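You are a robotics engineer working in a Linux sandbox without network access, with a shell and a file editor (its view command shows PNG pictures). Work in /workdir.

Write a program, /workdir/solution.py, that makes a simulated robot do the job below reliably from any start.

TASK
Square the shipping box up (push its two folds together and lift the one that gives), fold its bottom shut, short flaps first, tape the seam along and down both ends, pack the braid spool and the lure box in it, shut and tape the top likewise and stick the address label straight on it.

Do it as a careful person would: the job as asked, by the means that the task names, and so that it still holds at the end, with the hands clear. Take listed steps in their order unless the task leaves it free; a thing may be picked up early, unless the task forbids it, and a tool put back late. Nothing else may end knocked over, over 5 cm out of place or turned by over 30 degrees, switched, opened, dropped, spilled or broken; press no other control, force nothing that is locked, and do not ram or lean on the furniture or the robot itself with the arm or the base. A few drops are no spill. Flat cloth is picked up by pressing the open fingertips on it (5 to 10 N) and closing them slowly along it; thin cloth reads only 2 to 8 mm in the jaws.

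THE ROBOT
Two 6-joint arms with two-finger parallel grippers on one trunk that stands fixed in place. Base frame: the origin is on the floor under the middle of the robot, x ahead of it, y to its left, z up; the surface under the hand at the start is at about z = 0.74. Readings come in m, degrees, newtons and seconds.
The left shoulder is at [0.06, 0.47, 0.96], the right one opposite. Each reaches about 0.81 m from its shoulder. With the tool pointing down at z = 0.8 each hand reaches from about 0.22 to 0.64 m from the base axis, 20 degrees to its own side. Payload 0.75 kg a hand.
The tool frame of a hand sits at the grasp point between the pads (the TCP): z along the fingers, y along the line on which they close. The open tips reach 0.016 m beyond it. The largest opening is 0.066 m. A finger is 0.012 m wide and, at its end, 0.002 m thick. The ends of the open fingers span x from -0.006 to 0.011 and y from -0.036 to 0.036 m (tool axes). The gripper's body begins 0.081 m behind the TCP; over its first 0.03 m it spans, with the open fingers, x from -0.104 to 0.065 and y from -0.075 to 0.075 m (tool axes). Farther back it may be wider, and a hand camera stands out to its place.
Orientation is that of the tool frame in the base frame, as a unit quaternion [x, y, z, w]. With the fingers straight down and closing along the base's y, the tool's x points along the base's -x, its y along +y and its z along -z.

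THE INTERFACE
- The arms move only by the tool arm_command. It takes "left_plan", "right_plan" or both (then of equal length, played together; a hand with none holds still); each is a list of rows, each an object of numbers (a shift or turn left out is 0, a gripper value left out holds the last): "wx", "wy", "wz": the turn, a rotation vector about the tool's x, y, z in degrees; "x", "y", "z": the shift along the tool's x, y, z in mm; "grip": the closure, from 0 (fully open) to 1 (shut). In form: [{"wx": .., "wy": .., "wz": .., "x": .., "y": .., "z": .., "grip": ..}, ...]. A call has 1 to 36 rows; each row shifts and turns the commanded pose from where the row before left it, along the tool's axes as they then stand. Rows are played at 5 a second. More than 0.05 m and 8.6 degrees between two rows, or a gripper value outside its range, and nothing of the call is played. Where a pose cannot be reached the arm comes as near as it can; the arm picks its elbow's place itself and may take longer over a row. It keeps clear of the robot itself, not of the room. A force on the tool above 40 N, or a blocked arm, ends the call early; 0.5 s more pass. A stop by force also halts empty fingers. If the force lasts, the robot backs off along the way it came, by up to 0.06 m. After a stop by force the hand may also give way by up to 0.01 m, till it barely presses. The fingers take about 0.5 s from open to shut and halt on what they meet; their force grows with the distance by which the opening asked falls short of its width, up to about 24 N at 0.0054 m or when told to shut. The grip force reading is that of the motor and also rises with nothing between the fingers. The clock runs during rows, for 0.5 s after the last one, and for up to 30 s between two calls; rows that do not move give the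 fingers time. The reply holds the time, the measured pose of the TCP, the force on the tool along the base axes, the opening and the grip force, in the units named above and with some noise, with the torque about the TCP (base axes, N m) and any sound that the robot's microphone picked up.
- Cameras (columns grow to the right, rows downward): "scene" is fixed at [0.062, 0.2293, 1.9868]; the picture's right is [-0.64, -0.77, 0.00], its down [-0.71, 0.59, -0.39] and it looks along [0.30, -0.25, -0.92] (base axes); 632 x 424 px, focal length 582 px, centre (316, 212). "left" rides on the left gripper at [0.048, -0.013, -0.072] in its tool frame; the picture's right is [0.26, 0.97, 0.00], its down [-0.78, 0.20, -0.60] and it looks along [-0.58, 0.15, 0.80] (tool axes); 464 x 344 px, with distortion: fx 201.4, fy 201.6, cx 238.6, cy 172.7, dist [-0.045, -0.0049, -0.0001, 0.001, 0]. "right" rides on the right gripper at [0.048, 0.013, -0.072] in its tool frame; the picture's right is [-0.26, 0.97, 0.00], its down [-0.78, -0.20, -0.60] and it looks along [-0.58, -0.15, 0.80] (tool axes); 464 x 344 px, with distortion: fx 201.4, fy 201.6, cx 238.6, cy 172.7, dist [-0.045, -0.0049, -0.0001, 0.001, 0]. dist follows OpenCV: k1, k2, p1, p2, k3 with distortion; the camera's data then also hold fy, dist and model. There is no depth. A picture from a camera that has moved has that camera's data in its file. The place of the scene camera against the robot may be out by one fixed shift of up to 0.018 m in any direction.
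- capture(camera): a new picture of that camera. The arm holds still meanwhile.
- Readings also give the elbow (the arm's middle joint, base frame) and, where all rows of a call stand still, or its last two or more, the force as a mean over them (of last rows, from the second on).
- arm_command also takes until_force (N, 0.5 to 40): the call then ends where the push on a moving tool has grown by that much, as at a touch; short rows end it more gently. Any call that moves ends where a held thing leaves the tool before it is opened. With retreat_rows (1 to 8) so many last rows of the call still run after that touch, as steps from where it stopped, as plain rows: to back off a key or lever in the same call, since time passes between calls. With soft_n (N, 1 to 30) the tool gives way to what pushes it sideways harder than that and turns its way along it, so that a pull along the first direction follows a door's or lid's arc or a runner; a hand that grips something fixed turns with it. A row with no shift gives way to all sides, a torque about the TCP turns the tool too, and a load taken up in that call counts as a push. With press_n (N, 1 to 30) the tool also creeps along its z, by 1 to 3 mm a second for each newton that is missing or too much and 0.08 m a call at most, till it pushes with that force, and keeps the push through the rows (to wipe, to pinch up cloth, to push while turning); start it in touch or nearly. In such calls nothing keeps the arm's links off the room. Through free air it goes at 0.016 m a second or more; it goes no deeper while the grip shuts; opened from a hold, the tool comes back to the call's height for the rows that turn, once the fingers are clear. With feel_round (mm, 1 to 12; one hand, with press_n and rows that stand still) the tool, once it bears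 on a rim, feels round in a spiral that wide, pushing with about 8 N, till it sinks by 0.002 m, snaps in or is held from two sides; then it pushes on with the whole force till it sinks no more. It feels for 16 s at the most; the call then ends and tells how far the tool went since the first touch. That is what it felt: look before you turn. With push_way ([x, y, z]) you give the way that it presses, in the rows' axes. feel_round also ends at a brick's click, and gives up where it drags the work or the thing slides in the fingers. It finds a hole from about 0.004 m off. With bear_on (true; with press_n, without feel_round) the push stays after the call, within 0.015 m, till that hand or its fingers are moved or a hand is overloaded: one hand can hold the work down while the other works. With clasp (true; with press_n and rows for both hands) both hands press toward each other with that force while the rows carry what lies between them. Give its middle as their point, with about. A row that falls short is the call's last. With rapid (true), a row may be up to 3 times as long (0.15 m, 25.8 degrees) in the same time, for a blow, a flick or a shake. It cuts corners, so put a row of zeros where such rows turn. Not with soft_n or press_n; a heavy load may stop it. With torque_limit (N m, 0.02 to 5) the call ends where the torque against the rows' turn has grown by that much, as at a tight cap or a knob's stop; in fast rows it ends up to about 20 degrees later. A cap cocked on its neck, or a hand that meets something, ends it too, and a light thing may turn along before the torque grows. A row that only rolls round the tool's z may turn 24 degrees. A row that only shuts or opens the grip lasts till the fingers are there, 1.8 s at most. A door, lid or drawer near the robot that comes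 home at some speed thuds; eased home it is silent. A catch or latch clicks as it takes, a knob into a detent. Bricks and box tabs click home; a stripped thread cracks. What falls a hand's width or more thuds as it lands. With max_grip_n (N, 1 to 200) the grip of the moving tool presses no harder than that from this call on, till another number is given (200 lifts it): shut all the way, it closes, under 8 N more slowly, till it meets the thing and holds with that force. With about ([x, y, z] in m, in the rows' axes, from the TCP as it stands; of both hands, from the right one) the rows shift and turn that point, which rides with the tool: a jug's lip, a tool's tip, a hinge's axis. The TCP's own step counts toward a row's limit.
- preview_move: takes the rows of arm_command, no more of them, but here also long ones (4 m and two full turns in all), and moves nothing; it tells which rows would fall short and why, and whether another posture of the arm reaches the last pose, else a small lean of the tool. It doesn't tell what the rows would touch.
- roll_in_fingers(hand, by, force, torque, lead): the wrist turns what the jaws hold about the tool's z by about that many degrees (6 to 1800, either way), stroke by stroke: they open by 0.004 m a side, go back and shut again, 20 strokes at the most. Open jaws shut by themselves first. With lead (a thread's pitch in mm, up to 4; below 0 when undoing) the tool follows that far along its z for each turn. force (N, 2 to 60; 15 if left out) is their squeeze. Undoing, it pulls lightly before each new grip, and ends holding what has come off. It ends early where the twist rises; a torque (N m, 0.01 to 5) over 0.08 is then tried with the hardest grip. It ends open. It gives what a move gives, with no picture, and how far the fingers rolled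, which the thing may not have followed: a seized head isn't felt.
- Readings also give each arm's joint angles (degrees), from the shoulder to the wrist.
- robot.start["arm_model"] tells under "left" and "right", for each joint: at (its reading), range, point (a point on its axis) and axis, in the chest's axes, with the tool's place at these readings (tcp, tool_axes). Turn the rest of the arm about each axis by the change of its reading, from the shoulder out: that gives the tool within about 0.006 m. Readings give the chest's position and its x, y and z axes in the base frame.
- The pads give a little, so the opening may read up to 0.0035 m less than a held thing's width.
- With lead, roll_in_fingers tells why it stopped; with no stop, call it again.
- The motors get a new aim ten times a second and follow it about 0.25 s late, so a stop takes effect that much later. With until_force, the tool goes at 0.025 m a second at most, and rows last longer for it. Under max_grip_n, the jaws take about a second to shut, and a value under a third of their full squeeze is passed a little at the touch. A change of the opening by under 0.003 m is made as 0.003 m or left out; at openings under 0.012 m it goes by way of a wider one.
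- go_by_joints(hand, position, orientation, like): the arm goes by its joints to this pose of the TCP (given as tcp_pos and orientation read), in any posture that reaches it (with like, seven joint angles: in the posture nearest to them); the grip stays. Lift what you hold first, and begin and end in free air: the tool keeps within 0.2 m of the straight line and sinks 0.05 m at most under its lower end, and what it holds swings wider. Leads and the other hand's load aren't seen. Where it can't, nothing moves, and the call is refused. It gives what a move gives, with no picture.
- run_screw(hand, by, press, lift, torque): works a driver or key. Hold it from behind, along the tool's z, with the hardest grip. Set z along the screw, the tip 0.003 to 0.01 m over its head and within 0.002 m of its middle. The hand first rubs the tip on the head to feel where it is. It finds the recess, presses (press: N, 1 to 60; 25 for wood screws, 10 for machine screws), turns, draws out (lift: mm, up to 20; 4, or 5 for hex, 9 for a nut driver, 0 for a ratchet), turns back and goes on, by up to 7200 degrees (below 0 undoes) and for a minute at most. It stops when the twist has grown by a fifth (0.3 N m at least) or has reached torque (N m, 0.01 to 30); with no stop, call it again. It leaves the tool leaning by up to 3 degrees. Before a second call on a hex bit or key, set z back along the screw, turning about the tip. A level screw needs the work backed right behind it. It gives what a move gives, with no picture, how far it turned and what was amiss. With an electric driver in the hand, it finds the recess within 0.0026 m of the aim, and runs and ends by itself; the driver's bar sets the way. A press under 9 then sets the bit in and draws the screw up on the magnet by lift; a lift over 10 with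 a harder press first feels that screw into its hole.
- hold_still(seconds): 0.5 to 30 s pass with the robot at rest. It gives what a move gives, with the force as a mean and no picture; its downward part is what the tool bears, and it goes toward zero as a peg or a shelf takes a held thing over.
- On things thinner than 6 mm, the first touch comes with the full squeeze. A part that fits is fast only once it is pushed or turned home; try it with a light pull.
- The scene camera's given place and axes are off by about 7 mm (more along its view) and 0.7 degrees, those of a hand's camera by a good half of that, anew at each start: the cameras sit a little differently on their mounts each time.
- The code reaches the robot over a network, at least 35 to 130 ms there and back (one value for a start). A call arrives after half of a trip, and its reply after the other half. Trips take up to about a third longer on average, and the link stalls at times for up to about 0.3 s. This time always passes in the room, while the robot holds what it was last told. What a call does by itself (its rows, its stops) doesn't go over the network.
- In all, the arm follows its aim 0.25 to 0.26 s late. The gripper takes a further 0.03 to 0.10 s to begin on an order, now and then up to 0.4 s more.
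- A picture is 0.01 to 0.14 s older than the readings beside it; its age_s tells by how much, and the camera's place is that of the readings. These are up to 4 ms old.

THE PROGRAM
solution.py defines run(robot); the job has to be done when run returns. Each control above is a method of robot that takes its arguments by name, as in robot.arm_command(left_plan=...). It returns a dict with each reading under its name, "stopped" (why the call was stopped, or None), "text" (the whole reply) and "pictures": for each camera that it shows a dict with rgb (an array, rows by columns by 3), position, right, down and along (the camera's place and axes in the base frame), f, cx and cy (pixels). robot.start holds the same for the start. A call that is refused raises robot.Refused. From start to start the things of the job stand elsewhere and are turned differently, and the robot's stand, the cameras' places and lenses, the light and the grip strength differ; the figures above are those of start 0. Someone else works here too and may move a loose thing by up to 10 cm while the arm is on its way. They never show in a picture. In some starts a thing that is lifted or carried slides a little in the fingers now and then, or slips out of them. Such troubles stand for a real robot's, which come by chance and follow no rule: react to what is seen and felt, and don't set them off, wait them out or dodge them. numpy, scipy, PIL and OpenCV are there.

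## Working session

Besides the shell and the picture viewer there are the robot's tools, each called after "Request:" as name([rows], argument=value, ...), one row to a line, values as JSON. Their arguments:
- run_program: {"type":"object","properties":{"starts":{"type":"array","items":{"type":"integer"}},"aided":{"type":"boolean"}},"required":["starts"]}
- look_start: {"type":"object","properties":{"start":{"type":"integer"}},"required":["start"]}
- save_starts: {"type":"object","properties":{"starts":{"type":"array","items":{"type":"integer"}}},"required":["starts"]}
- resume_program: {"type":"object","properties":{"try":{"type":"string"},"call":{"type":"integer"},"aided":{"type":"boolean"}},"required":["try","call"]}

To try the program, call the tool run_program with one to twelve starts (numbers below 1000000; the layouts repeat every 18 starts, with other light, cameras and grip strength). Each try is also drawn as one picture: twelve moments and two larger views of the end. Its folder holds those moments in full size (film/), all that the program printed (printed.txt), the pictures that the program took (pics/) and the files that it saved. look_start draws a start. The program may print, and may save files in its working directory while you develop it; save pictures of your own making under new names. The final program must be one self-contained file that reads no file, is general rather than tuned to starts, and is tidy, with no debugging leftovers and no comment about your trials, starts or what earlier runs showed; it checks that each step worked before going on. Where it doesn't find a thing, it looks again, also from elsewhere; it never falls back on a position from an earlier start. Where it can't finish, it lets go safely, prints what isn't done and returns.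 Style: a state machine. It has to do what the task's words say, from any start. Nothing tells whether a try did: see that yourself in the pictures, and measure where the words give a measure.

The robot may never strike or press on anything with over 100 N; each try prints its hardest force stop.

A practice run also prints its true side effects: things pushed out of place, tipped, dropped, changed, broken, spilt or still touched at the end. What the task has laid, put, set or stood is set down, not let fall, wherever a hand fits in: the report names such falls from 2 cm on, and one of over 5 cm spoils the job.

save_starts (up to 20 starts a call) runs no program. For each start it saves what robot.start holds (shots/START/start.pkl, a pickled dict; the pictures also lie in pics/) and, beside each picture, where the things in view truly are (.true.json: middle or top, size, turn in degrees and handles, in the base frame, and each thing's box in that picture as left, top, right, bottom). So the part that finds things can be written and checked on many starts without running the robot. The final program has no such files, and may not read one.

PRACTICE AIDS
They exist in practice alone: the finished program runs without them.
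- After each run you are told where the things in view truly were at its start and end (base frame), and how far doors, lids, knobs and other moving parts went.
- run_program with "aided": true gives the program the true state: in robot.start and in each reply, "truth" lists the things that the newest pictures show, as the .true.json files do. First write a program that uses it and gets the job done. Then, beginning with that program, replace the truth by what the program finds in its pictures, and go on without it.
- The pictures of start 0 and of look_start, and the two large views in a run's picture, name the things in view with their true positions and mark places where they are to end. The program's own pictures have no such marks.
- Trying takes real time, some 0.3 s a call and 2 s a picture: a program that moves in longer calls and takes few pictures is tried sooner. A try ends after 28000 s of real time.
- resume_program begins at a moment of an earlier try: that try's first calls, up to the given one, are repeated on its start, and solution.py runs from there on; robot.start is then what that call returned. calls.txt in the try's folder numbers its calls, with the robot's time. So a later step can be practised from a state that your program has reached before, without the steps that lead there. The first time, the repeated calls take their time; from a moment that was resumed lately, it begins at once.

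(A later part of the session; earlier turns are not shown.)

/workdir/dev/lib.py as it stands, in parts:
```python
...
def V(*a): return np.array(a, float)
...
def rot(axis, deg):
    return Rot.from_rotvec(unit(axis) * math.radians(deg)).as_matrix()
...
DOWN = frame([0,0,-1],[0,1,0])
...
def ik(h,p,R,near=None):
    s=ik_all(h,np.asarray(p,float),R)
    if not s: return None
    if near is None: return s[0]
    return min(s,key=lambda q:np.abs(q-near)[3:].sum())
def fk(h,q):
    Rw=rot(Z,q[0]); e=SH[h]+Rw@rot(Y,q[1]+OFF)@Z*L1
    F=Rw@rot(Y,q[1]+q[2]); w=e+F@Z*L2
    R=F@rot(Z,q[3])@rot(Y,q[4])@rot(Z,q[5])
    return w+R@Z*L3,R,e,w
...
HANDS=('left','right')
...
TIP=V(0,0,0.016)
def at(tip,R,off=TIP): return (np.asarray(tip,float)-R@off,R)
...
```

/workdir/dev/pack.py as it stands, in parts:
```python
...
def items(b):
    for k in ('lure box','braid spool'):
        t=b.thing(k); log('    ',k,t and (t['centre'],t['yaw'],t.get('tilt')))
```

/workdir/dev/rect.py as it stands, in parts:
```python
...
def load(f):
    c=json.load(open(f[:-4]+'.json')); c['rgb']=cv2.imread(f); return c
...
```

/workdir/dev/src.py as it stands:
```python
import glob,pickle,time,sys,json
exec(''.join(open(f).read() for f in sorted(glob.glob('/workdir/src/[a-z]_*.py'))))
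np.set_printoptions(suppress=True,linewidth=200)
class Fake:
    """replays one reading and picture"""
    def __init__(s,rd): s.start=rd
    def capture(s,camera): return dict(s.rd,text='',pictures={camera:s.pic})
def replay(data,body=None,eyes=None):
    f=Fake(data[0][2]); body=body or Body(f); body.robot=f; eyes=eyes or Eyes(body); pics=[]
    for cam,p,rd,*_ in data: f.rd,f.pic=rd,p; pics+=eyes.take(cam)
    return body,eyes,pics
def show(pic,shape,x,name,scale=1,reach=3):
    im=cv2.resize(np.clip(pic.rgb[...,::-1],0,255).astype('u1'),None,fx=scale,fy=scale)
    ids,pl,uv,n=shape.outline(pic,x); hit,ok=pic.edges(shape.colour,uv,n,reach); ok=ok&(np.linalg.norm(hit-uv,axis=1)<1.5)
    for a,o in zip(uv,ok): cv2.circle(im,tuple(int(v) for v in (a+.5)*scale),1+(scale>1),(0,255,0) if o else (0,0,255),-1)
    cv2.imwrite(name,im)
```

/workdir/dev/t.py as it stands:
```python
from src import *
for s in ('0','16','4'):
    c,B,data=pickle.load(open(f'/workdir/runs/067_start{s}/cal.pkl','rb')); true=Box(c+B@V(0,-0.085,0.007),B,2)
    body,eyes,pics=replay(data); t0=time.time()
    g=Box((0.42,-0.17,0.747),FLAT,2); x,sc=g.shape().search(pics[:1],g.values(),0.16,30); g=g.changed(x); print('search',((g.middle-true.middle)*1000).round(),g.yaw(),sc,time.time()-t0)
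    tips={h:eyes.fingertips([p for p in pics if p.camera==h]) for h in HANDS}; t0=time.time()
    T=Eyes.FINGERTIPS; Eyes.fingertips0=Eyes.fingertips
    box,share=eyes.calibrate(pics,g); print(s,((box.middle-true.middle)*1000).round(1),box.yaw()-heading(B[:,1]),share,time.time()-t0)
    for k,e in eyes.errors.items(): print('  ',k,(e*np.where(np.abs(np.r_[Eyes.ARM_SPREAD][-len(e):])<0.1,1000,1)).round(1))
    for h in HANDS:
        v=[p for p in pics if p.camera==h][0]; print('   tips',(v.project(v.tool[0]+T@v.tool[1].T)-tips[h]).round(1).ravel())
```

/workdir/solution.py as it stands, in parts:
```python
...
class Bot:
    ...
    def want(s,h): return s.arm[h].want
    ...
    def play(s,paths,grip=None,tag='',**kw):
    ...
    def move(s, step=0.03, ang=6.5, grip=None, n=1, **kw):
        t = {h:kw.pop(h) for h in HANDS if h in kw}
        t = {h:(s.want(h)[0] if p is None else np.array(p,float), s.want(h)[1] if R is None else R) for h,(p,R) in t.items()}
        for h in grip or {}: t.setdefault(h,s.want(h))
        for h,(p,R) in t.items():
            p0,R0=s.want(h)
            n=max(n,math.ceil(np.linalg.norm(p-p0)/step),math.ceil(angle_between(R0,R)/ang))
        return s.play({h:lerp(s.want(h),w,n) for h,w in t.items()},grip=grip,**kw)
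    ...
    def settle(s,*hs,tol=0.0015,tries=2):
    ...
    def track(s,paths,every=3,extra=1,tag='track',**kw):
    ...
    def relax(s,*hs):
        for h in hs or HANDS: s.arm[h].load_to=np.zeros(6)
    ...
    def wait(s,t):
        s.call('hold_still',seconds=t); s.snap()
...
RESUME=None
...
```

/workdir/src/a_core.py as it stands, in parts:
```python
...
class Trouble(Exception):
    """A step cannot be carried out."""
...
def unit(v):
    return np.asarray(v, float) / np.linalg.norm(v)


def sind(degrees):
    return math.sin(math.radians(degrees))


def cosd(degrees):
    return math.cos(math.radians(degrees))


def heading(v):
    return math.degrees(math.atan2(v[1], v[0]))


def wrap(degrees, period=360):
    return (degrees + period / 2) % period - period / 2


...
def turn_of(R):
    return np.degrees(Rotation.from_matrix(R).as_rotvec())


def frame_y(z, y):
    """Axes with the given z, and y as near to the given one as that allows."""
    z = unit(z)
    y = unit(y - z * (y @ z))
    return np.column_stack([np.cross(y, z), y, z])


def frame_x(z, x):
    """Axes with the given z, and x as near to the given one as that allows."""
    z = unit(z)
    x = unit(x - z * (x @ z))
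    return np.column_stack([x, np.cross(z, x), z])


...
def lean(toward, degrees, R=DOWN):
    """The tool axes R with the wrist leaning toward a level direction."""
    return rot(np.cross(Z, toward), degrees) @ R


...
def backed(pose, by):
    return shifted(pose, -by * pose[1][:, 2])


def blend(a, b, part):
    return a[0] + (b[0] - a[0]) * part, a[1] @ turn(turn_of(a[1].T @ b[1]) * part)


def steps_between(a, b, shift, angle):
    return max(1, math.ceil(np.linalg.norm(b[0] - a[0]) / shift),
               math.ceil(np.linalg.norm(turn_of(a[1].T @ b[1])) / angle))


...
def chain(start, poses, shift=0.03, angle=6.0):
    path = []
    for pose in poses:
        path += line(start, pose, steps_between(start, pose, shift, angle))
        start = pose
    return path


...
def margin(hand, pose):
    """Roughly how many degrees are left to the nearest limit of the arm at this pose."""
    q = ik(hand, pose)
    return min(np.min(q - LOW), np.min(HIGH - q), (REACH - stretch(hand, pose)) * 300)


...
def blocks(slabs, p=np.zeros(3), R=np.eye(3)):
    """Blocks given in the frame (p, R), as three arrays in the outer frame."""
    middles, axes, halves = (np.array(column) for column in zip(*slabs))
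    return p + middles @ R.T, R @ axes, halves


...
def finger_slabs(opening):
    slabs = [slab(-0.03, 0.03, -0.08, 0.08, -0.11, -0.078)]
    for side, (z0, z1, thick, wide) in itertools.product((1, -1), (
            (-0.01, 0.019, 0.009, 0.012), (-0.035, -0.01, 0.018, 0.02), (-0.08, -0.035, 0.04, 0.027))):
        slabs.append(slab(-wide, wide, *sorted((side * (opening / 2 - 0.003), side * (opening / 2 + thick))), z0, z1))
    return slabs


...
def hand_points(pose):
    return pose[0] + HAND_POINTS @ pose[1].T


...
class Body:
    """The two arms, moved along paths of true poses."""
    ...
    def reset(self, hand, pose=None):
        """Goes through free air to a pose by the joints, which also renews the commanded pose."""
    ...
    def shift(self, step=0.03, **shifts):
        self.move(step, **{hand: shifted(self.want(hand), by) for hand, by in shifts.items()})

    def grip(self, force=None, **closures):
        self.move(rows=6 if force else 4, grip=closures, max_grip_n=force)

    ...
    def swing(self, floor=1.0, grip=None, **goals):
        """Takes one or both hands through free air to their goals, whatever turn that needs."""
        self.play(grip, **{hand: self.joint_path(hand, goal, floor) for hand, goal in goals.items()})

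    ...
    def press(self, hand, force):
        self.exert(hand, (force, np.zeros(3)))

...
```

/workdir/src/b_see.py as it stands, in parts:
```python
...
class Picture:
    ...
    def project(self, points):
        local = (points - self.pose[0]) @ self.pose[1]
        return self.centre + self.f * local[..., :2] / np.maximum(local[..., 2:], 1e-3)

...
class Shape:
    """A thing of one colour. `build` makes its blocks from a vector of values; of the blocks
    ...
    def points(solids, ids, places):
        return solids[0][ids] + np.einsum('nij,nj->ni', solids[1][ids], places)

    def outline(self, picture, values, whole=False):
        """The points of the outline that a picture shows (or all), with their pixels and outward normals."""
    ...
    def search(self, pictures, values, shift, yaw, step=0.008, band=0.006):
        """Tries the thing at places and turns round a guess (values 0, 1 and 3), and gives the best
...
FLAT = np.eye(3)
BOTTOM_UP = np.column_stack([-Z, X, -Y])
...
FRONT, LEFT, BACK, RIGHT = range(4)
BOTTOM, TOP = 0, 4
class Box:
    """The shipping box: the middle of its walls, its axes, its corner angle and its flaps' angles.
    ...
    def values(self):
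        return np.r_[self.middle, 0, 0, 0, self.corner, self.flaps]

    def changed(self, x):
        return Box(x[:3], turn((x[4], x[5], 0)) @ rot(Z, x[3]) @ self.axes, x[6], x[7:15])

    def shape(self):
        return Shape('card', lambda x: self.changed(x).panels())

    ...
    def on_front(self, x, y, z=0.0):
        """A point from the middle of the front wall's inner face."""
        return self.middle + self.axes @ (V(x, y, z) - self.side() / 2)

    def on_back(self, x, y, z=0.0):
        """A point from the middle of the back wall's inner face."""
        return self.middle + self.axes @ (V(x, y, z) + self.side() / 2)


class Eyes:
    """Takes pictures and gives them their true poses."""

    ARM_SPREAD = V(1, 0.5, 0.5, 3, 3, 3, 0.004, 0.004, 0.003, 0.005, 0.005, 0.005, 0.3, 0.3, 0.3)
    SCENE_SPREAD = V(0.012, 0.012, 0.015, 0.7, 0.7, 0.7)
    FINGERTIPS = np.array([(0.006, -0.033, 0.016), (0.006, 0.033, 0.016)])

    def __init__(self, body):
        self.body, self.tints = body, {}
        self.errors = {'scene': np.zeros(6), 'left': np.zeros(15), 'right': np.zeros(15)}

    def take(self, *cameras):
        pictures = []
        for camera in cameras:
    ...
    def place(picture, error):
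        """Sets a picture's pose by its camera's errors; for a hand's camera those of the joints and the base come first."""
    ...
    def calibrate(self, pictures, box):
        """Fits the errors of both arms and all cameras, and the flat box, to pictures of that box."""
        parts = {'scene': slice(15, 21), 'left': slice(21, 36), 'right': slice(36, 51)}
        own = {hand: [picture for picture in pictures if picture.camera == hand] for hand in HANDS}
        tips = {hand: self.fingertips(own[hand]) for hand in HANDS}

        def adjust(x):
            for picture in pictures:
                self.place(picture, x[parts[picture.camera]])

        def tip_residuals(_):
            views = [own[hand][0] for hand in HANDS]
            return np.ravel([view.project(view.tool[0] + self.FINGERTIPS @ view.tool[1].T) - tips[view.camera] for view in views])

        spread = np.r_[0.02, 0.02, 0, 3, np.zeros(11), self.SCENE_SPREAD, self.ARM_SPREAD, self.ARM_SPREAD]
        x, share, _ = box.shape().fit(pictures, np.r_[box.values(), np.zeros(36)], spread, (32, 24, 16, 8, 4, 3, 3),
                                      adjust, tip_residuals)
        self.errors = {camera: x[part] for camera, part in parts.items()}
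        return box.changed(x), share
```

```bash
cd /workdir; cat > src/c_poses.py <<'E'


# ------------------------------------------------------------------------ poses at the work

PARK = {'left': (V(0.30, 0.42, 1.05), DOWN), 'right': (V(0.30, -0.52, 1.08), DOWN)}
CAMERA_AT = {'left': V(0.048, -0.013, -0.072), 'right': V(0.048, 0.013, -0.072)}
CAMERA_ALONG = {'left': V(-0.58, 0.15, 0.80), 'right': V(-0.58, -0.15, 0.80)}
LOWER_FINGER = V(0, 0.033, 0.016)


def look(hand, target, R, distance, above=14):
    """The pose with the tool axes R whose camera sees the target so many degrees above its middle."""
    along = CAMERA_ALONG[hand]
    return target - R @ (unit(rot(np.cross(Z, along), -above) @ along) * distance + CAMERA_AT[hand]), R


def blank_hold(hand, box, z):
    """Shut fingers on the flat box."""
    if hand == 'left':
        return at(box.on_front(-0.02, 0.04, z), box.axes @ lean(V(-0.4, 1, 0), 35, rot(Z, -68) @ DOWN))
    return at(box.on_back(-0.02, -0.06, z), box.axes @ lean(V(0, -1, 0), 15, rot(Z, 68) @ DOWN))


def flap_hook(box, x, z, closure=0.0):
    """The right hand's lower fingertip at a point under the flat box's back flap."""
    R = box.axes @ lean(-X, 45, rot(Z, 90) @ DOWN)
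    return at(box.on_back(x, 0.01, z), R, LOWER_FINGER * V(1, 1 - closure, 1))


def back_pinch(box, splay, radius=0.073):
    out = box.axes @ V(-cosd(splay), 0, sind(splay))
    return box.on_back(-0.051, 0.01, 0.002) + radius * out, frame_x(-out, -box.axes[:, 1])


def front_pinch(box, splay, radius=0.062):
    out = box.axes @ V(-cosd(splay), 0, -sind(splay))
    return box.on_front(-0.051, -0.08, -0.002) + radius * out, frame_x(-out, -box.axes[:, 1])


def flap_pinch(rim, fold):
    """The right hand on the upper back flap of the standing box."""
    m, S = rim
    out = S @ V(0, sind(fold), cosd(fold))
    return m + S @ V(0, -0.086, 0) + 0.065 * out, frame_x(-out, -S[:, 0])


def short_push(rim, end, inward, z, leaning):
    m, S = rim
    out = S[:, 0] * end
    R = lean(-S[:, 1], 5, lean(out, leaning, rot(Z, -end * 35) @ frame_y(-Z, -S[:, 0])))
    return at(m + out * (0.12 - inward) + Z * z, R)


def short_sweep(rim, end):
    """Shut fingers fold a short flap in, and on down into the box so that it stays level."""
    path = []
    for fold in range(-25, 126, 6):
        radius = 0.058 - max(fold, 0) * 0.00002
        path.append(short_push(rim, end, radius * sind(fold) - 0.004 * max(0, cosd(fold)),
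                               radius * cosd(fold) - 0.002, 19 + 6 * max(0, 1 - fold / 90)))
    return path + chain(path[-1], [short_push(rim, end, 0.034, -0.052, 10), short_push(rim, end, 0.014, -0.06, 6)], 0.005)


def long_push(rim, side, fold, z=0.0):
    """Shut fingers on the outside of a long flap: the left hand's on the front one (side 1)."""
    m, S = rim
    out = S[:, 1] * side
    if side > 0:
        R = lean(out, 26, lean(-S[:, 0], 28, frame_x(-Z, 0.6 * out - S[:, 0])))
    else:
        R = lean(out, 38 - 0.3 * min(0, fold) + 0.1 * max(fold, 0), frame_x(-Z, out))
    return at(m - 0.052 * S[:, 0] + out * (0.086 - 0.062 * sind(fold) + 0.004 * max(0, cosd(fold)))
              + Z * (0.003 + 0.062 * cosd(fold) + z), R)


def wrist_toward(point, toward, leaning):
    """Fingertips on a point, with the wrist and its camera leaning toward a level direction."""
    return at(point, lean(toward, leaning, frame_x(-Z, toward)))


def straddle(rim, across, z):
    """The open left hand with a fingertip on each long flap."""
    m, S = rim
    return wrist_toward(m + S @ V(0.01, across, z), rot(Z, -28) @ -S[:, 0], 45)


def side_hold(rim, z):
    """The left hand on the front flap, clear of the seam."""
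    m, S = rim
    return wrist_toward(m + S @ V(-0.03, 0.058, z), rot(Z, 18) @ S[:, 1], 42)


def clasp(hand, middle, yaw, turned, slant, gap=0.0):
    """Open fingertips on a long wall; the box is `turned` about the line between the two hands."""
    across = rot(Z, yaw) @ Y
    out = across if hand == 'left' else -across
    up = rot(across, turned + (-18 if hand == 'left' else 30)) @ Z
    slant *= 0.8 if hand == 'left' and slant > 0 else 1
    return at(middle + out * (0.087 + 0.006 * abs(sind(slant)) + gap), frame_x(-out * cosd(slant) - up * sind(slant), up))


def label_pinch(point, along, pitch):
    return at(point, frame_y(along * cosd(pitch) - Z * sind(pitch), Z))


ROLLER = V(0.14, -0.05, 0.003)      # in the gun's frame: x from the handle to the nose, z up as it lies


def gun_axes(S, tilt):
    """The gun's axes over the seam, nose down, tilted so far toward the seam's near end."""
    return rot(S[:, 1], -tilt) @ np.column_stack([-Z, S[:, 0], -S[:, 1]])


def gun_tool(G, pitch):
    return frame_y(G @ V(cosd(pitch), 0, -sind(pitch)), -G[:, 1])
E
cd dev; cat > pick.py <<'E'
from src import *
rng=np.random.default_rng(1)
flat=Box((0.445,-0.175,0.747),FLAT,2); up=Box((0.39,-0.115,0.876),rot(Z,-35)@BOTTOM_UP); rim=up.rim(); m,S=rim
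hang=Box((0.39,-0.06,0.93),rot(Z,10)@rot(X,-25)@BOTTOM_UP,2)
def gp(a,z,t): G=gun_axes(S,t); return at(m+S@V(a,0,z),gun_tool(G,65),TIP+gun_tool(G,65).T@G@V(0.196,-0.036,0.002)),gun_tool(G,65).T@G@V(0.196,-0.036,0.002)+TIP
T={'left':[(blank_hold('left',flat,0),TIP,1),(front_pinch(hang,5),TIP,2),(short_sweep(rim,-1)[10],TIP,1),(long_push(rim,1,40),TIP,1),(straddle(rim,0,0),TIP,1),(wrist_toward(V(.38,.15,.757),Y,25),TIP,1),(wrist_toward(V(.35,-.09,.767),Y,25),TIP,1),(label_pinch(V(.5,.14,.815),X,25),TIP,1),(label_pinch(V(.38,-.06,.85),S[:,0],20),TIP,1)],
   'right':[(flap_hook(flat,-0.136,0),LOWER_FINGER,20),(back_pinch(hang,48),TIP,1),(short_sweep(rim,1)[10],TIP,1),(long_push(rim,-1,40),TIP,1),(at(V(.42,-.5,.76),rot(Z,10)@DOWN),TIP,1)]+[(*gp(*k),1) for k in((0.12,-0.03,-10),(0,0,18),(-0.13,-0.05,60))]}
data=pickle.load(open('/workdir/runs/067_start4/cal.pkl','rb'))[2]
body,eyes,pics=replay([next(d for d in data if d[0]==h) for h in HANDS])
SP=np.r_[Eyes.ARM_SPREAD,0.004,0.004,0.5]
for pic in pics:
    h=pic.camera
    def tipJ(pose,off):
        q=ik(h,pose); f=lambda e:(lambda p,R:p+R@off+e[6:9]-np.r_[e[15:17],0])(*fk(h,q+e[:6])[:2])
        return np.column_stack([(f(SP*e*1e-3)-f(0*e))/1e-3 for e in np.eye(18)])
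    TJ=[(tipJ(p,o),w) for p,o,w in T[h]]
    def info(q,mid):
        box=Box(mid,FLAT,2); sh=box.shape(); pic.q=q; Eyes.place(pic,np.zeros(15)); pic.screens=blocks(finger_slabs(0.066),*pic.tool)
        ids,pl,uv,n=sh.outline(pic,box.values())
        if len(ids)<25: return None,len(ids)
        def r(e):
            Eyes.place(pic,e[:15]); x=box.values(); x[[0,1,3]]+=e[15:]; return ((pic.project(sh.points(sh.build(x),ids,pl))-uv)*n).sum(1)
        J=np.column_stack([r(SP*e*1e-3)/1e-3 for e in np.eye(18)]); return J.T@J/len(ids)*12,len(ids)
    def rt(e):
        Eyes.place(pic,e[:15]); return pic.project(pic.tool[0]+Eyes.FINGERTIPS@pic.tool[1].T).ravel()
    J=np.column_stack([(rt(SP*e*1e-3)-rt(0*e))/1e-3 for e in np.eye(18)]); H0=np.eye(18)+J.T@J
    C=[]
    while len(C)<260:
        R=lean(rot(Z,rng.uniform(0,360))@X,rng.uniform(0,65),rot(Z,rng.uniform(-180,180))@DOWN)
        pose=look(h,V(0.40,-0.17,0.747),R,rng.uniform(0.3,0.45),rng.uniform(5,22)); q=ik(h,pose).round(); P=hand_points(pose)
        if margin(h,pose)<10 or P[:,2].min()<0.92 or (P[:,0]>0.56+0.3*(P[:,2]-0.9)).any() or P[:,0].min()<0.1 or (abs(q[5])>150) or abs(q[3])>110 or q[4]<15: continue
        if (P[:,1].min()<-0.3 if h=='left' else P[:,1].max()>0.2): continue
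        I=[info(q,V(*mid,0.747)) for mid in((0.35,-0.11),(0.44,-0.24))]
        if all(i[0] is not None for i in I): C.append((q,[i[0] for i in I],[i[1] for i in I]))
    def cost(sel,show=False):
        o=0
        for k in (0,1):
            Cv=np.linalg.inv(H0+sum(C[i][1][k] for i in sel)); v=[np.trace(J@Cv@J.T) for J,w in TJ]; o+=np.dot(v,[w for J,w in TJ])
            if show: print((np.sqrt(v)*1000).round(1))
        return o
    sel=[]
    for n in range(8): sel.append(min(range(len(C)),key=lambda i:cost(sel+[i])))
    for _ in range(2):
        for j in range(len(sel)): sel[j]=min((i for i in range(len(C)) if i not in sel[:j]+sel[j+1:]),key=lambda i:cost(sel[:j]+[i]+sel[j+1:]))
    cost(sel,True); q0=ik(h,PARK[h])
    best=min(itertools.permutations(sel),key=lambda p:sum(np.linalg.norm(a-b) for a,b in zip([q0]+[C[i][0] for i in p],[C[i][0] for i in p]+[q0])))
    for i in best: print(h,tuple(int(x) for x in C[i][0]),fk(h,C[i][0])[0].round(2),C[i][2])
E
time python3 pick.py
```

```text
[1.1 1.3 1.2 1.2 1.1 1.9 1.  2.  1.1]
[1.4 1.7 1.5 1.5 1.2 2.3 1.3 2.3 1.4]
left (-82, 39, 60, 30, 63, -91) [ 0.23 -0.11  0.94] [47, 78]
left (-44, 1, 127, -110, 19, -94) [0.35 0.1  0.98] [94, 117]
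left (-31, 38, 67, -56, 75, -26) [0.44 0.05 0.96] [79, 100]
left (-45, 39, 54, -35, 84, -4) [0.37 0.   0.98] [79, 70]
left (-37, 37, 58, -25, 66, 123) [0.49 0.05 0.97] [86, 91]
left (-82, 41, 57, 41, 61, 147) [ 0.26 -0.12  0.96] [80, 64]
left (-63, 18, 97, 18, 23, 107) [ 0.33 -0.02  0.95] [70, 70]
left (-61, -2, 123, -14, 19, 8) [0.26 0.08 0.96] [85, 100]
[1.4 1.2 1.4 1.1 2.8 1.8 1.6 1.8]
[1.3 1.7 1.2 1.5 2.1 1.5 1.7 2.2]
right (67, -28, 148, -53, 51, -31) [ 0.27 -0.3   0.96] [86, 69]
right (57, -9, 125, -35, 44, -105) [ 0.32 -0.21  0.97] [76, 45]
right (77, 38, 63, -51, 105, -92) [ 0.31 -0.06  0.99] [70, 103]
right (83, 35, 64, -30, 89, 142) [0.22 0.01 0.95] [68, 90]
right (17, 34, 69, 35, 91, 86) [ 0.48 -0.22  0.95] [58, 79]
right (-14, -26, 150, 66, 48, 133) [ 0.33 -0.4   0.96] [95, 76]
right (37, -43, 149, 18, 36, 53) [ 0.24 -0.29  0.99] [67, 89]
right (9, -26, 147, 55, 54, -2) [ 0.27 -0.3   0.96] [98, 85]
real	0m17.203s
user	0m17.233s
sys	0m0.079s
```

```bash
cd /workdir; python3 - <<'E'
s=open('src/b_see.py').read()
s=s.replace("FINGERTIPS = np.array([(0.006, -0.033, 0.016), (0.006, 0.033, 0.016)])","FINGERTIPS = np.array([(0.0065, -0.033, 0.016), (0.0065, 0.033, 0.016)])")
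s=s.replace("""            return np.ravel([view.project(view.tool[0] + self.FINGERTIPS @ view.tool[1].T) - tips[view.camera] for view in views])
""","""            return np.tile([view.project(view.tool[0] + self.FINGERTIPS @ view.tool[1].T) - tips[view.camera]
                            for view in views], 6).ravel()
""")
s=s.replace("""        self.errors = {camera: x[part] for camera, part in parts.items()}
""","""        self.errors = {camera: x[part] for camera, part in parts.items()}
        for hand, arm in self.body.arms.items():
            arm.zero, arm.base = self.errors[hand][:6], self.errors[hand][6:9]
""")
s=s.replace("""    def shape(self):
        return Shape('card'""","""    def moved(self, middle, axes=None, corner=None):
        return Box(middle, self.axes if axes is None else axes, corner or self.corner, self.flaps)

    def toward(self, other, part):
        middle, axes = blend((self.middle, self.axes), (other.middle, other.axes), part)
        return self.moved(middle, axes, self.corner + (other.corner - self.corner) * part)

    def way_to(self, other, shift=0.012, angle=3.0):
        n = max(steps_between((self.middle, self.axes), (other.middle, other.axes), shift, angle),
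                math.ceil(abs(other.corner - self.corner) / angle))
        return [self.toward(other, k / n) for k in range(1, n + 1)]

    def near(self, other, shift, angle):
        return steps_between((self.middle, self.axes), (other.middle, other.axes), shift, angle) == 1

    def shape(self):
        return Shape('card'""")
open('src/b_see.py','w').write(s)
E
cat > src/d_job.py <<'E'


# ----------------------------------------------------------------------------------- the job

SURVEY = {'left': ((-61, -2, 123, -14, 19, 8), (-63, 18, 97, 18, 23, 107), (-82, 41, 57, 41, 61, 147), (-37, 37, 58, -25, 66, 123),
                   (-45, 39, 54, -35, 84, -4), (-31, 38, 67, -56, 75, -26), (-44, 1, 127, -110, 19, -94), (-82, 39, 60, 30, 63, -91)),
          'right': ((67, -28, 148, -53, 51, -31), (57, -9, 125, -35, 44, -105), (77, 38, 63, -51, 105, -92), (83, 35, 64, -30, 89, 142),
                    (17, 34, 69, 35, 91, 86), (-14, -26, 150, 66, 48, 133), (37, -43, 149, 18, 36, 53), (9, -26, 147, 55, 54, -2))}
FLAT_Z, BOTTOM_UP_Z, TOP_UP_Z = 0.747, 0.876, 0.793
WORK_YAW = -35
MOST_VISITS = 5


def spread(place=0.0, height=0.0, yaw=0.0, tilt=0.0, corner=0.0, flaps=0.0):
    return np.r_[place, place, height, yaw, tilt, tilt, corner, np.broadcast_to(flaps, 8)]


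class Job:
    """The state machine: each state does one step, checks it, and returns the next state."""

    def __init__(self, robot):
        self.body = Body(robot)
        self.eyes = Eyes(self.body)
        self.box, self.end = Box((0.42, -0.17, FLAT_Z), FLAT, 2), BOTTOM
        self.work = V(0.39, -0.115, 0)
        self.state, self.visits = 'survey', {}

    def run(self):
        while self.state:
            key = self.state, self.end
            self.visits[key] = self.visits.get(key, 0) + 1
            if self.visits[key] > MOST_VISITS:
                return
            self.state = self.step(self.state)

    def step(self, state):
        return getattr(self, state)()

    def tries(self):
        return self.visits[self.state, self.end]

    # ---- looking

    def see_box(self, cameras, guess=None, search=True, **spreads):
        """Fits the box to new pictures; where it isn't at its guessed place, seeks it round that."""
        guess, pictures = guess or self.box, self.eyes.take(*cameras)
        shape = guess.shape()
        x, share, _ = shape.fit(pictures, guess.values(), spread(**spreads))
        if share < 0.7 and search:
            start, _ = shape.search(pictures, guess.values(), 0.13, 40)
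            x, share, _ = max((x, share, _), shape.fit(pictures, start, spread(**spreads)), key=lambda fit: fit[1])
        if share < 0.5:
            raise Trouble('the box is not seen')
        self.box = guess.changed(x)
        return self.box

    def park(self, *hands):
        self.body.swing(**{hand: PARK[hand] for hand in hands})

    # ---- squaring up

    def survey(self):
        body, eyes = self.body, self.eyes
        for hand in HANDS:
            body.reset(hand, PARK[hand])
        body.grip(left=0, right=0)
        pictures = eyes.take('scene')
        for hand in HANDS:
            for joints in SURVEY[hand]:
                body.swing(0.92, **{hand: fk(hand, joints)[:2]})
                pictures += eyes.take(hand)
            self.park(hand)
        pictures += eyes.take('scene')
        shape, values = self.box.shape(), self.box.values()
        found = [shape.search([picture], values, 0.18, 35) for picture in (pictures[0], pictures[-1])]
        if min(contrast for _, contrast in found) < 0.4:
            found = [shape.search(pictures, values, 0.18, 35)] * 2
        first, last = (self.box.changed(x) for x, _ in found)
        if not first.near(last, 0.02, 8):
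            return 'survey'
        self.box, share = eyes.calibrate(pictures, last)
        self.seen = pictures
        for hand in HANDS:
            body.reset(hand, PARK[hand])
        return 'place_blank' if share > 0.75 else 'survey'

    def place_blank(self):
        """Slides the flat box to where the right hand gets under its back flap; the left hand keeps it there."""
        body, box = self.body, self.see_box(['scene'], place=0.02, yaw=4)
        goal = box.moved((0.445, np.clip(box.middle[1], -0.25, -0.08), FLAT_Z), FLAT)
        hands = ('left',) if box.near(goal, 0.012, 4) else HANDS
        body.swing(0.85, dict.fromkeys(hands, 1), **{hand: blank_hold(hand, box, 0.12) for hand in hands})
        if not self.see_box(['scene', *hands], place=0.01, yaw=2).near(box, 0.012, 4):
            return 'place_blank'
        body.move(**{hand: blank_hold(hand, box, 0.02) for hand in hands})
        for hand in hands:
            body.press(hand, -5 * Z)
        body.move(0.004, **{hand: blank_hold(hand, box, 0.005) for hand in hands})
        if hands == HANDS:
            body.track(**{hand: [blank_hold(hand, on_way, 0.005) for on_way in box.way_to(goal, 0.006, 1.5)] for hand in HANDS})
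            body.relax('right')
            body.shift(right=0.08 * Z)
            box = self.see_box(['scene', 'right'], goal, place=0.02, yaw=4)
        if box.near(goal, 0.018, 7):
            return 'hook_flap'
        body.relax('left')
        body.shift(left=0.08 * Z)
        return 'place_blank'

    def hook_flap(self):
        """Gets a fingertip under the back flap, pinches the flap and bends it up."""
        body, box = self.body, self.box
        body.swing(0.8, {'right': 0}, right=flap_hook(box, -0.15, 0.04))
        box = self.see_box(['right', 'scene'], place=0.004, yaw=1)
        body.move(0.01, right=flap_hook(box, -0.146, 0.0))
        box = self.see_box(['right'], search=False, place=0.003, height=0.0015, yaw=0.5)
        body.move(0.004, right=flap_hook(box, -0.143, -0.004))
        body.settle('right', within=0.0008)
        body.play(right=chain(body.want('right'), [flap_hook(box, *key) for key in (
            (-0.134, -0.003), (-0.124, 0.002), (-0.114, 0.008), (-0.106, 0.03))], 0.003))
        body.play({'right': np.linspace(0.125, 1, 8)},
                  right=[flap_hook(box, -0.106 + 0.02 * k, 0.03 + 0.003 * k, k) for k in np.linspace(0.125, 1, 8)])
        body.move(rows=3, right=back_pinch(box, 44))
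        self.box.middle[2] = FLAT_Z
        if not 0.002 < body.opening('right') < 0.0055:
            body.grip(right=0)
            body.move(right=backed(body.want('right'), 0.06))
            return 'hook_flap'
        body.play(right=[back_pinch(box, splay) for splay in (*range(48, 81, 4), 80, 80, 80, *range(76, 47, -4))])
        return 'open_box'

    def open_box(self):
        """Lifts the flat box by its back flap, takes the front flap too, and draws the two apart."""
        body, box = self.body, self.box
        body.relax('left')
        body.shift(left=V(0, 0.03, 0.06))
        body.move(left=(V(0.36, 0.2, 1.08), DOWN), grip={'left': 0.3})
        far, path = box.on_front(0.136, 0), []
        for angle in range(5, 61, 5):
            tilted = box.moved(box.middle, box.axes @ rot(Y, angle))
            path.append(tilted.moved(box.middle + far + angle * V(-0.001, 0, 0.0004) - tilted.on_front(0.136, 0)))
        hanging = box.moved((0.39, -0.06, 0.93), rot(Z, 10) @ rot(X, -25) @ BOTTOM_UP)
        hanging.flaps[BOTTOM + BACK] = -42
        body.play(right=[back_pinch(on_way, 48) for on_way in path + path[-1].way_to(hanging, 0.015, 4)])
        body.settle('right')
        body.move(left=backed(front_pinch(hanging, 5), 0.09))
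        body.wait(1)
        box = self.see_box(['scene', 'left'], hanging, False, place=0.01, height=0.01, yaw=4, tilt=5, corner=2)
        body.move(left=backed(front_pinch(box, 5), 0.04))
        body.settle('left')
        body.move(0.01, left=front_pinch(box, 5))
        body.grip(left=1)
        upright = box.moved((0.40, -0.13, 0.905), rot(Z, 5) @ BOTTOM_UP, 90)
        bent = upright.moved(upright.middle, corner=148)
        opening = box.way_to(upright, angle=2)
        splays = np.linspace(0, 1, len(opening))
        body.play(left=[front_pinch(b, 5 + 10 * k) for b, k in zip(opening, splays)],
                  right=[back_pinch(b, 42 - 17 * k) for b, k in zip(opening, splays)])
        self.pinch_along(upright.way_to(bent, angle=2))
        body.wait(8)
        goal = upright.moved(self.work + 0.895 * Z, rot(Z, WORK_YAW) @ BOTTOM_UP)
        down = goal.moved(self.work + BOTTOM_UP_Z * Z)
        self.pinch_along(bent.way_to(upright, angle=4) + upright.way_to(goal) + goal.way_to(down, 0.004))
        body.grip(left=0.4, right=0.4)
        body.move(**{hand: backed(body.want(hand), 0.07) for hand in HANDS})
        down.flaps[[BOTTOM + FRONT, BOTTOM + BACK]] = -10, -33
        self.box = down
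        return 'check_square'

    def pinch_along(self, boxes):
        self.body.play(left=[front_pinch(box, 15) for box in boxes], right=[back_pinch(box, 25) for box in boxes])

    def check_square(self):
        self.park(*HANDS)
        self.see_box(['scene'], place=0.02, yaw=5, corner=8, flaps=(10, 3, 10, 3, 0, 0, 0, 0))
        return None


def run(robot):
    Job(robot).run()
E
cat > dev/wrap.py <<'E'

# ======== development wrapper
import pickle,time
np.set_printoptions(suppress=True,linewidth=200)
LOG=open('log.txt','w')
def log(*a): print(*a,file=LOG,flush=True)
class D: n=0; truth=[]; job=None; hist={}; pics=[]; cpu=0
def mm(v): return ' '.join(str(int(round(x*1000))) for x in v)
def thing(name): return next((t for t in D.truth or [] if t['name']==name),None)
def true_box():
    T=D.truth or []
    W={t['name'].split()[2]:t for t in T if t['name'].startswith('shipping box') and t['name'].endswith('wall') and 'axis' in t}
    F={t['name'].split()[2]+t['name'].split()[3][0]:t for t in T if t['name'].startswith('shipping box') and t['name'].endswith('flap')}
    if not W or not F: return None
    k,w=next(iter(W.items())); x=-unit(w['axis']); al=w['now'] if k!='back' else 180-w['now']; fl=np.full(8,np.nan); out=[]
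    for name,t in F.items():
        ax=unit(t['axis']); ax=unit(ax-x*(ax@x)); side=name[:-1]; s=1 if name[-1]=='b' else -1; tdir=ax*s
        fl[(0 if s>0 else 4)+('front','left','back','right').index(side)]=t['now']
        y={'front':tdir,'back':-tdir,'left':rot(x,-(180-al))@tdir,'right':rot(x,al)@tdir}[side]
        B=np.column_stack([x,y,np.cross(x,y)]); d=V(0,-cosd(al),sind(al))*0.17; n=V(0,sind(al),cosd(al))*0.002
        m={'front':V(0,0,-.002),'back':d+V(0,0,0.002),'left':V(0,.12,0)+d/2+n,'right':V(0,-.12,0)+d/2-n}[side]
        out.append((V(*t['pivot'])-B@(m-d/2+V(-s*(0.051 if side in('front','back') else 0.047),0,0)),B))
    u,_,vt=np.linalg.svd(sum(o[1] for o in out))
    return Box(np.mean([o[0] for o in out],0),u@vt,al,fl)
def fl(b): return ' '.join('?' if np.isnan(v) else f'{v:.0f}' for v in b.flaps)
def boxline(b): return f"{mm(b.middle)} yaw {heading(b.axes[:,1]):.0f} up {b.axes[2,0]:.2f} c{b.corner:.0f} [{fl(b)}]"
_call=Body.call; D.was=''
def call(self,name,**kw):
    r=_call(self,name,**kw); D.n+=1
    if 'truth' in r: D.truth=r['truth']
    if name=='capture': log(f"#{D.n} cap {kw['camera']}"); return r
    hands=[h for h in HANDS if h+'_plan' in kw or kw.get('hand')==h]
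    o=f"#{D.n} t{r['t']:.0f}"
    for h in hands: o+=f" |{h[0]} {mm(self.pose(h)[0])} e {mm(self.lag(h))} F {' '.join(f'{v:.0f}' for v in r[h+'_ft_force'])} w{self.opening(h)*1000:.1f}"
    b=true_box(); now=boxline(b) if b else ''
    if now!=D.was: o+=' || '+now
    D.was=now; log(o)
    extra=[l for l in r['text'].split('\n') if not l.startswith(('t:','left_','right_','chest','left joints','right joints','stops so far','stopped in'))]
    if extra or r['stopped']: log('    !!',str(r['stopped'])[:150],str(extra)[:260])
    return r
Body.call=call
_take=Eyes.take
def take(self,*cams):
    ps=_take(self,*cams)
    for p in ps: pickle.dump((p.camera,np.clip(p.rgb,0,255).astype('u1'),p.f,p.centre,p.pose,getattr(p,'tool',None),p.screens,D.truth),open(f'p{D.n-len(ps)+1+ps.index(p):04d}.pkl','wb'))
    return ps
Eyes.take=take
_fit=Shape.fit
def fit(self,pictures,values,spread,*a,**k):
    r=_fit(self,pictures,values,spread,*a,**k); log(f"      fit {self.colour} share {r[1]:.2f}"); return r
Shape.fit=fit
_see=Job.see_box
def see(self,*a,**k):
    b=_see(self,*a,**k); t=true_box()
    log('      seen',boxline(b),*(('ERR',mm(b.middle-t.middle),turn_of(b.axes@t.axes.T).round(1),f'c{b.corner-t.corner:.0f}') if t else ())); return b
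Job.see_box=see
_step=Job.step
def step(self,state):
    robot=self.body.robot; last=self.body.last; self.body.robot=None; self.body.last=None; seen=self.__dict__.pop('seen',None)
    D.hist[D.n]=(state,pickle.dumps(Job.__dict__ and flatten(self))); self.body.robot=robot; self.body.last=last; pickle.dump(D.hist,open('hist.pkl','wb'))
    log(f"== {state} end {self.end} at call {D.n} cpu {time.process_time():.0f}")
    if state==STOP[0] and self.end==STOP[1]: return None
    r=_step(self,state)
    if state=='survey':
        for k,e in self.eyes.errors.items(): log('   ',k,(e*np.where(np.abs(Eyes.ARM_SPREAD[-len(e):])<0.1,1000,1)).round(1))
    return r
Job.step=step
def flatten(o):
    if isinstance(o,(Job,Body,Eyes,Arm,Box)): return ('@',type(o).__name__,{k:flatten(v) for k,v in o.__dict__.items() if not(isinstance(o,Eyes) and k=='body')})
    if isinstance(o,dict): return {k:flatten(v) for k,v in o.items()}
    return o
def restore(o,into=None):
    if isinstance(o,tuple) and len(o)==3 and isinstance(o[0],str) and o[0]=='@':
        x=into if into is not None else object.__new__(globals()[o[1]])
        for k,v in o[2].items():
            if k not in('robot','last'): setattr(x,k,restore(v,getattr(x,k,None) if k in('body','eyes') else None))
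        return x
    if isinstance(o,dict): return {k:restore(v) for k,v in o.items()}
    return o
def run(robot):
    D.truth=robot.start.get('truth')
    if RESUME:
        D.n=RESUME[0]
        if 'left_tcp_pos' not in robot.start: robot.start=robot.hold_still(seconds=0.5); D.n+=1
    job=D.job=Job(robot)
    if RESUME:
        restore(pickle.loads(RESUME[1]),job); job.visits[job.state,job.end]-=1; job.state=RESUME[2] or job.state
    job.run()
E
cat > dev/mk.py <<'E'
import sys,glob,pickle
# mk.py [final] [stop=state[:end]] [from=try:start:state[:end[:nth]]] [as=state]
src=''.join(open(f).read() for f in sorted(glob.glob('/workdir/src/[a-z]_*.py')))
A=dict((a.split('=')+[''])[:2] for a in sys.argv[1:])
if 'final' not in A:
    st=(A.get('stop','')+':0').split(':'); res=None
    if 'from' in A:
        t,s,state,*more=A['from'].split(':'); d=glob.glob(f'/workdir/runs/{int(t):03d}_start{s}')[0]; H=pickle.load(open(d+'/hist.pkl','rb'))
        ns=[n for n,(k,p) in H.items() if k==state and pickle.loads(p)[2]['end']==int((more+[0])[0])]; n=ns[int(more[1]) if len(more)>1 else 0]
        res=(n,H[n][1],A.get('as')); print(d.split('/')[-1],n)
    src+=open('/workdir/dev/wrap.py').read()+f'\nSTOP={(st[0],int(st[1]))!r}\nRESUME={res!r}\n'
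    if 'x' in A: src+=open('/workdir/dev/'+A['x']).read()
compile(src,'s','exec'); open('/workdir/solution.py','w').write(src)
E
python3 dev/mk.py; python3 -m pyflakes src/*.py 2>/dev/null | head -0; cd dev; python3 t.py | grep -v search
```

```text
0 [-5.6  0.1  0. ] -0.013313525159958317 1.0018996960486322 4.701852798461914
   scene [  4.5  -6.8 -26.7  -0.2   0.7  -0.3]
   left [-0.2 -0.1  0.3  0.2  0.4 -1.5 -1.7  0.8  0.9 -0.5 -4.1 -0.4 -0.  -0.2 -0.2]
   right [-0.7  0.  -0.1  0.8  3.  -5.8  1.9  0.1  1.4 -7.9 -2.   5.3 -0.3 -0.   0.3]
   tips [-0.3  0.4  0.4  0.1]
   tips [ 0.1 -0.5  4.4  0.1]
16 [ 0.5 -0.9  0. ] -180.1462679165563 0.968188622754491 4.691745042800903
   scene [  3.8  -6.  -21.5  -0.5   0.6   0. ]
   left [-0.1 -0.2  0.2 -1.  -1.9  0.2 -1.   4.   0.5  1.9  4.4 -1.7 -0.1 -0.4  0. ]
   right [-0.8  0.  -0.2  2.9  0.4  2.4  1.  -3.   1.4 -1.   3.1  0.2 -0.4  0.1  0.3]
   tips [-0.   0.1  0.5  0.3]
   tips [-2.5 -0.1  0.2  0.3]
4 [-5.  -3.6  0. ] -0.09750232999644481 0.9956725567976921 4.761372327804565
   scene [  4.6  -2.2 -10.7  -0.1   0.5   0.1]
   left [ 0.2  0.   0.2 -1.   0.7 -0.3  0.5  0.3  0.3 -1.4 -0.5 -8.8  0.3  0.   0.1]
   right [ 0.5  0.1  0.3 -2.6  1.2  1.  -0.8 -0.1  1.9 -4.8  2.9  2.7  0.1  0.2  0.1]
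   tips [ 0.   0.  -0.7  0.1]
   tips [-0.1 -0.   0.4 -0. ]
```

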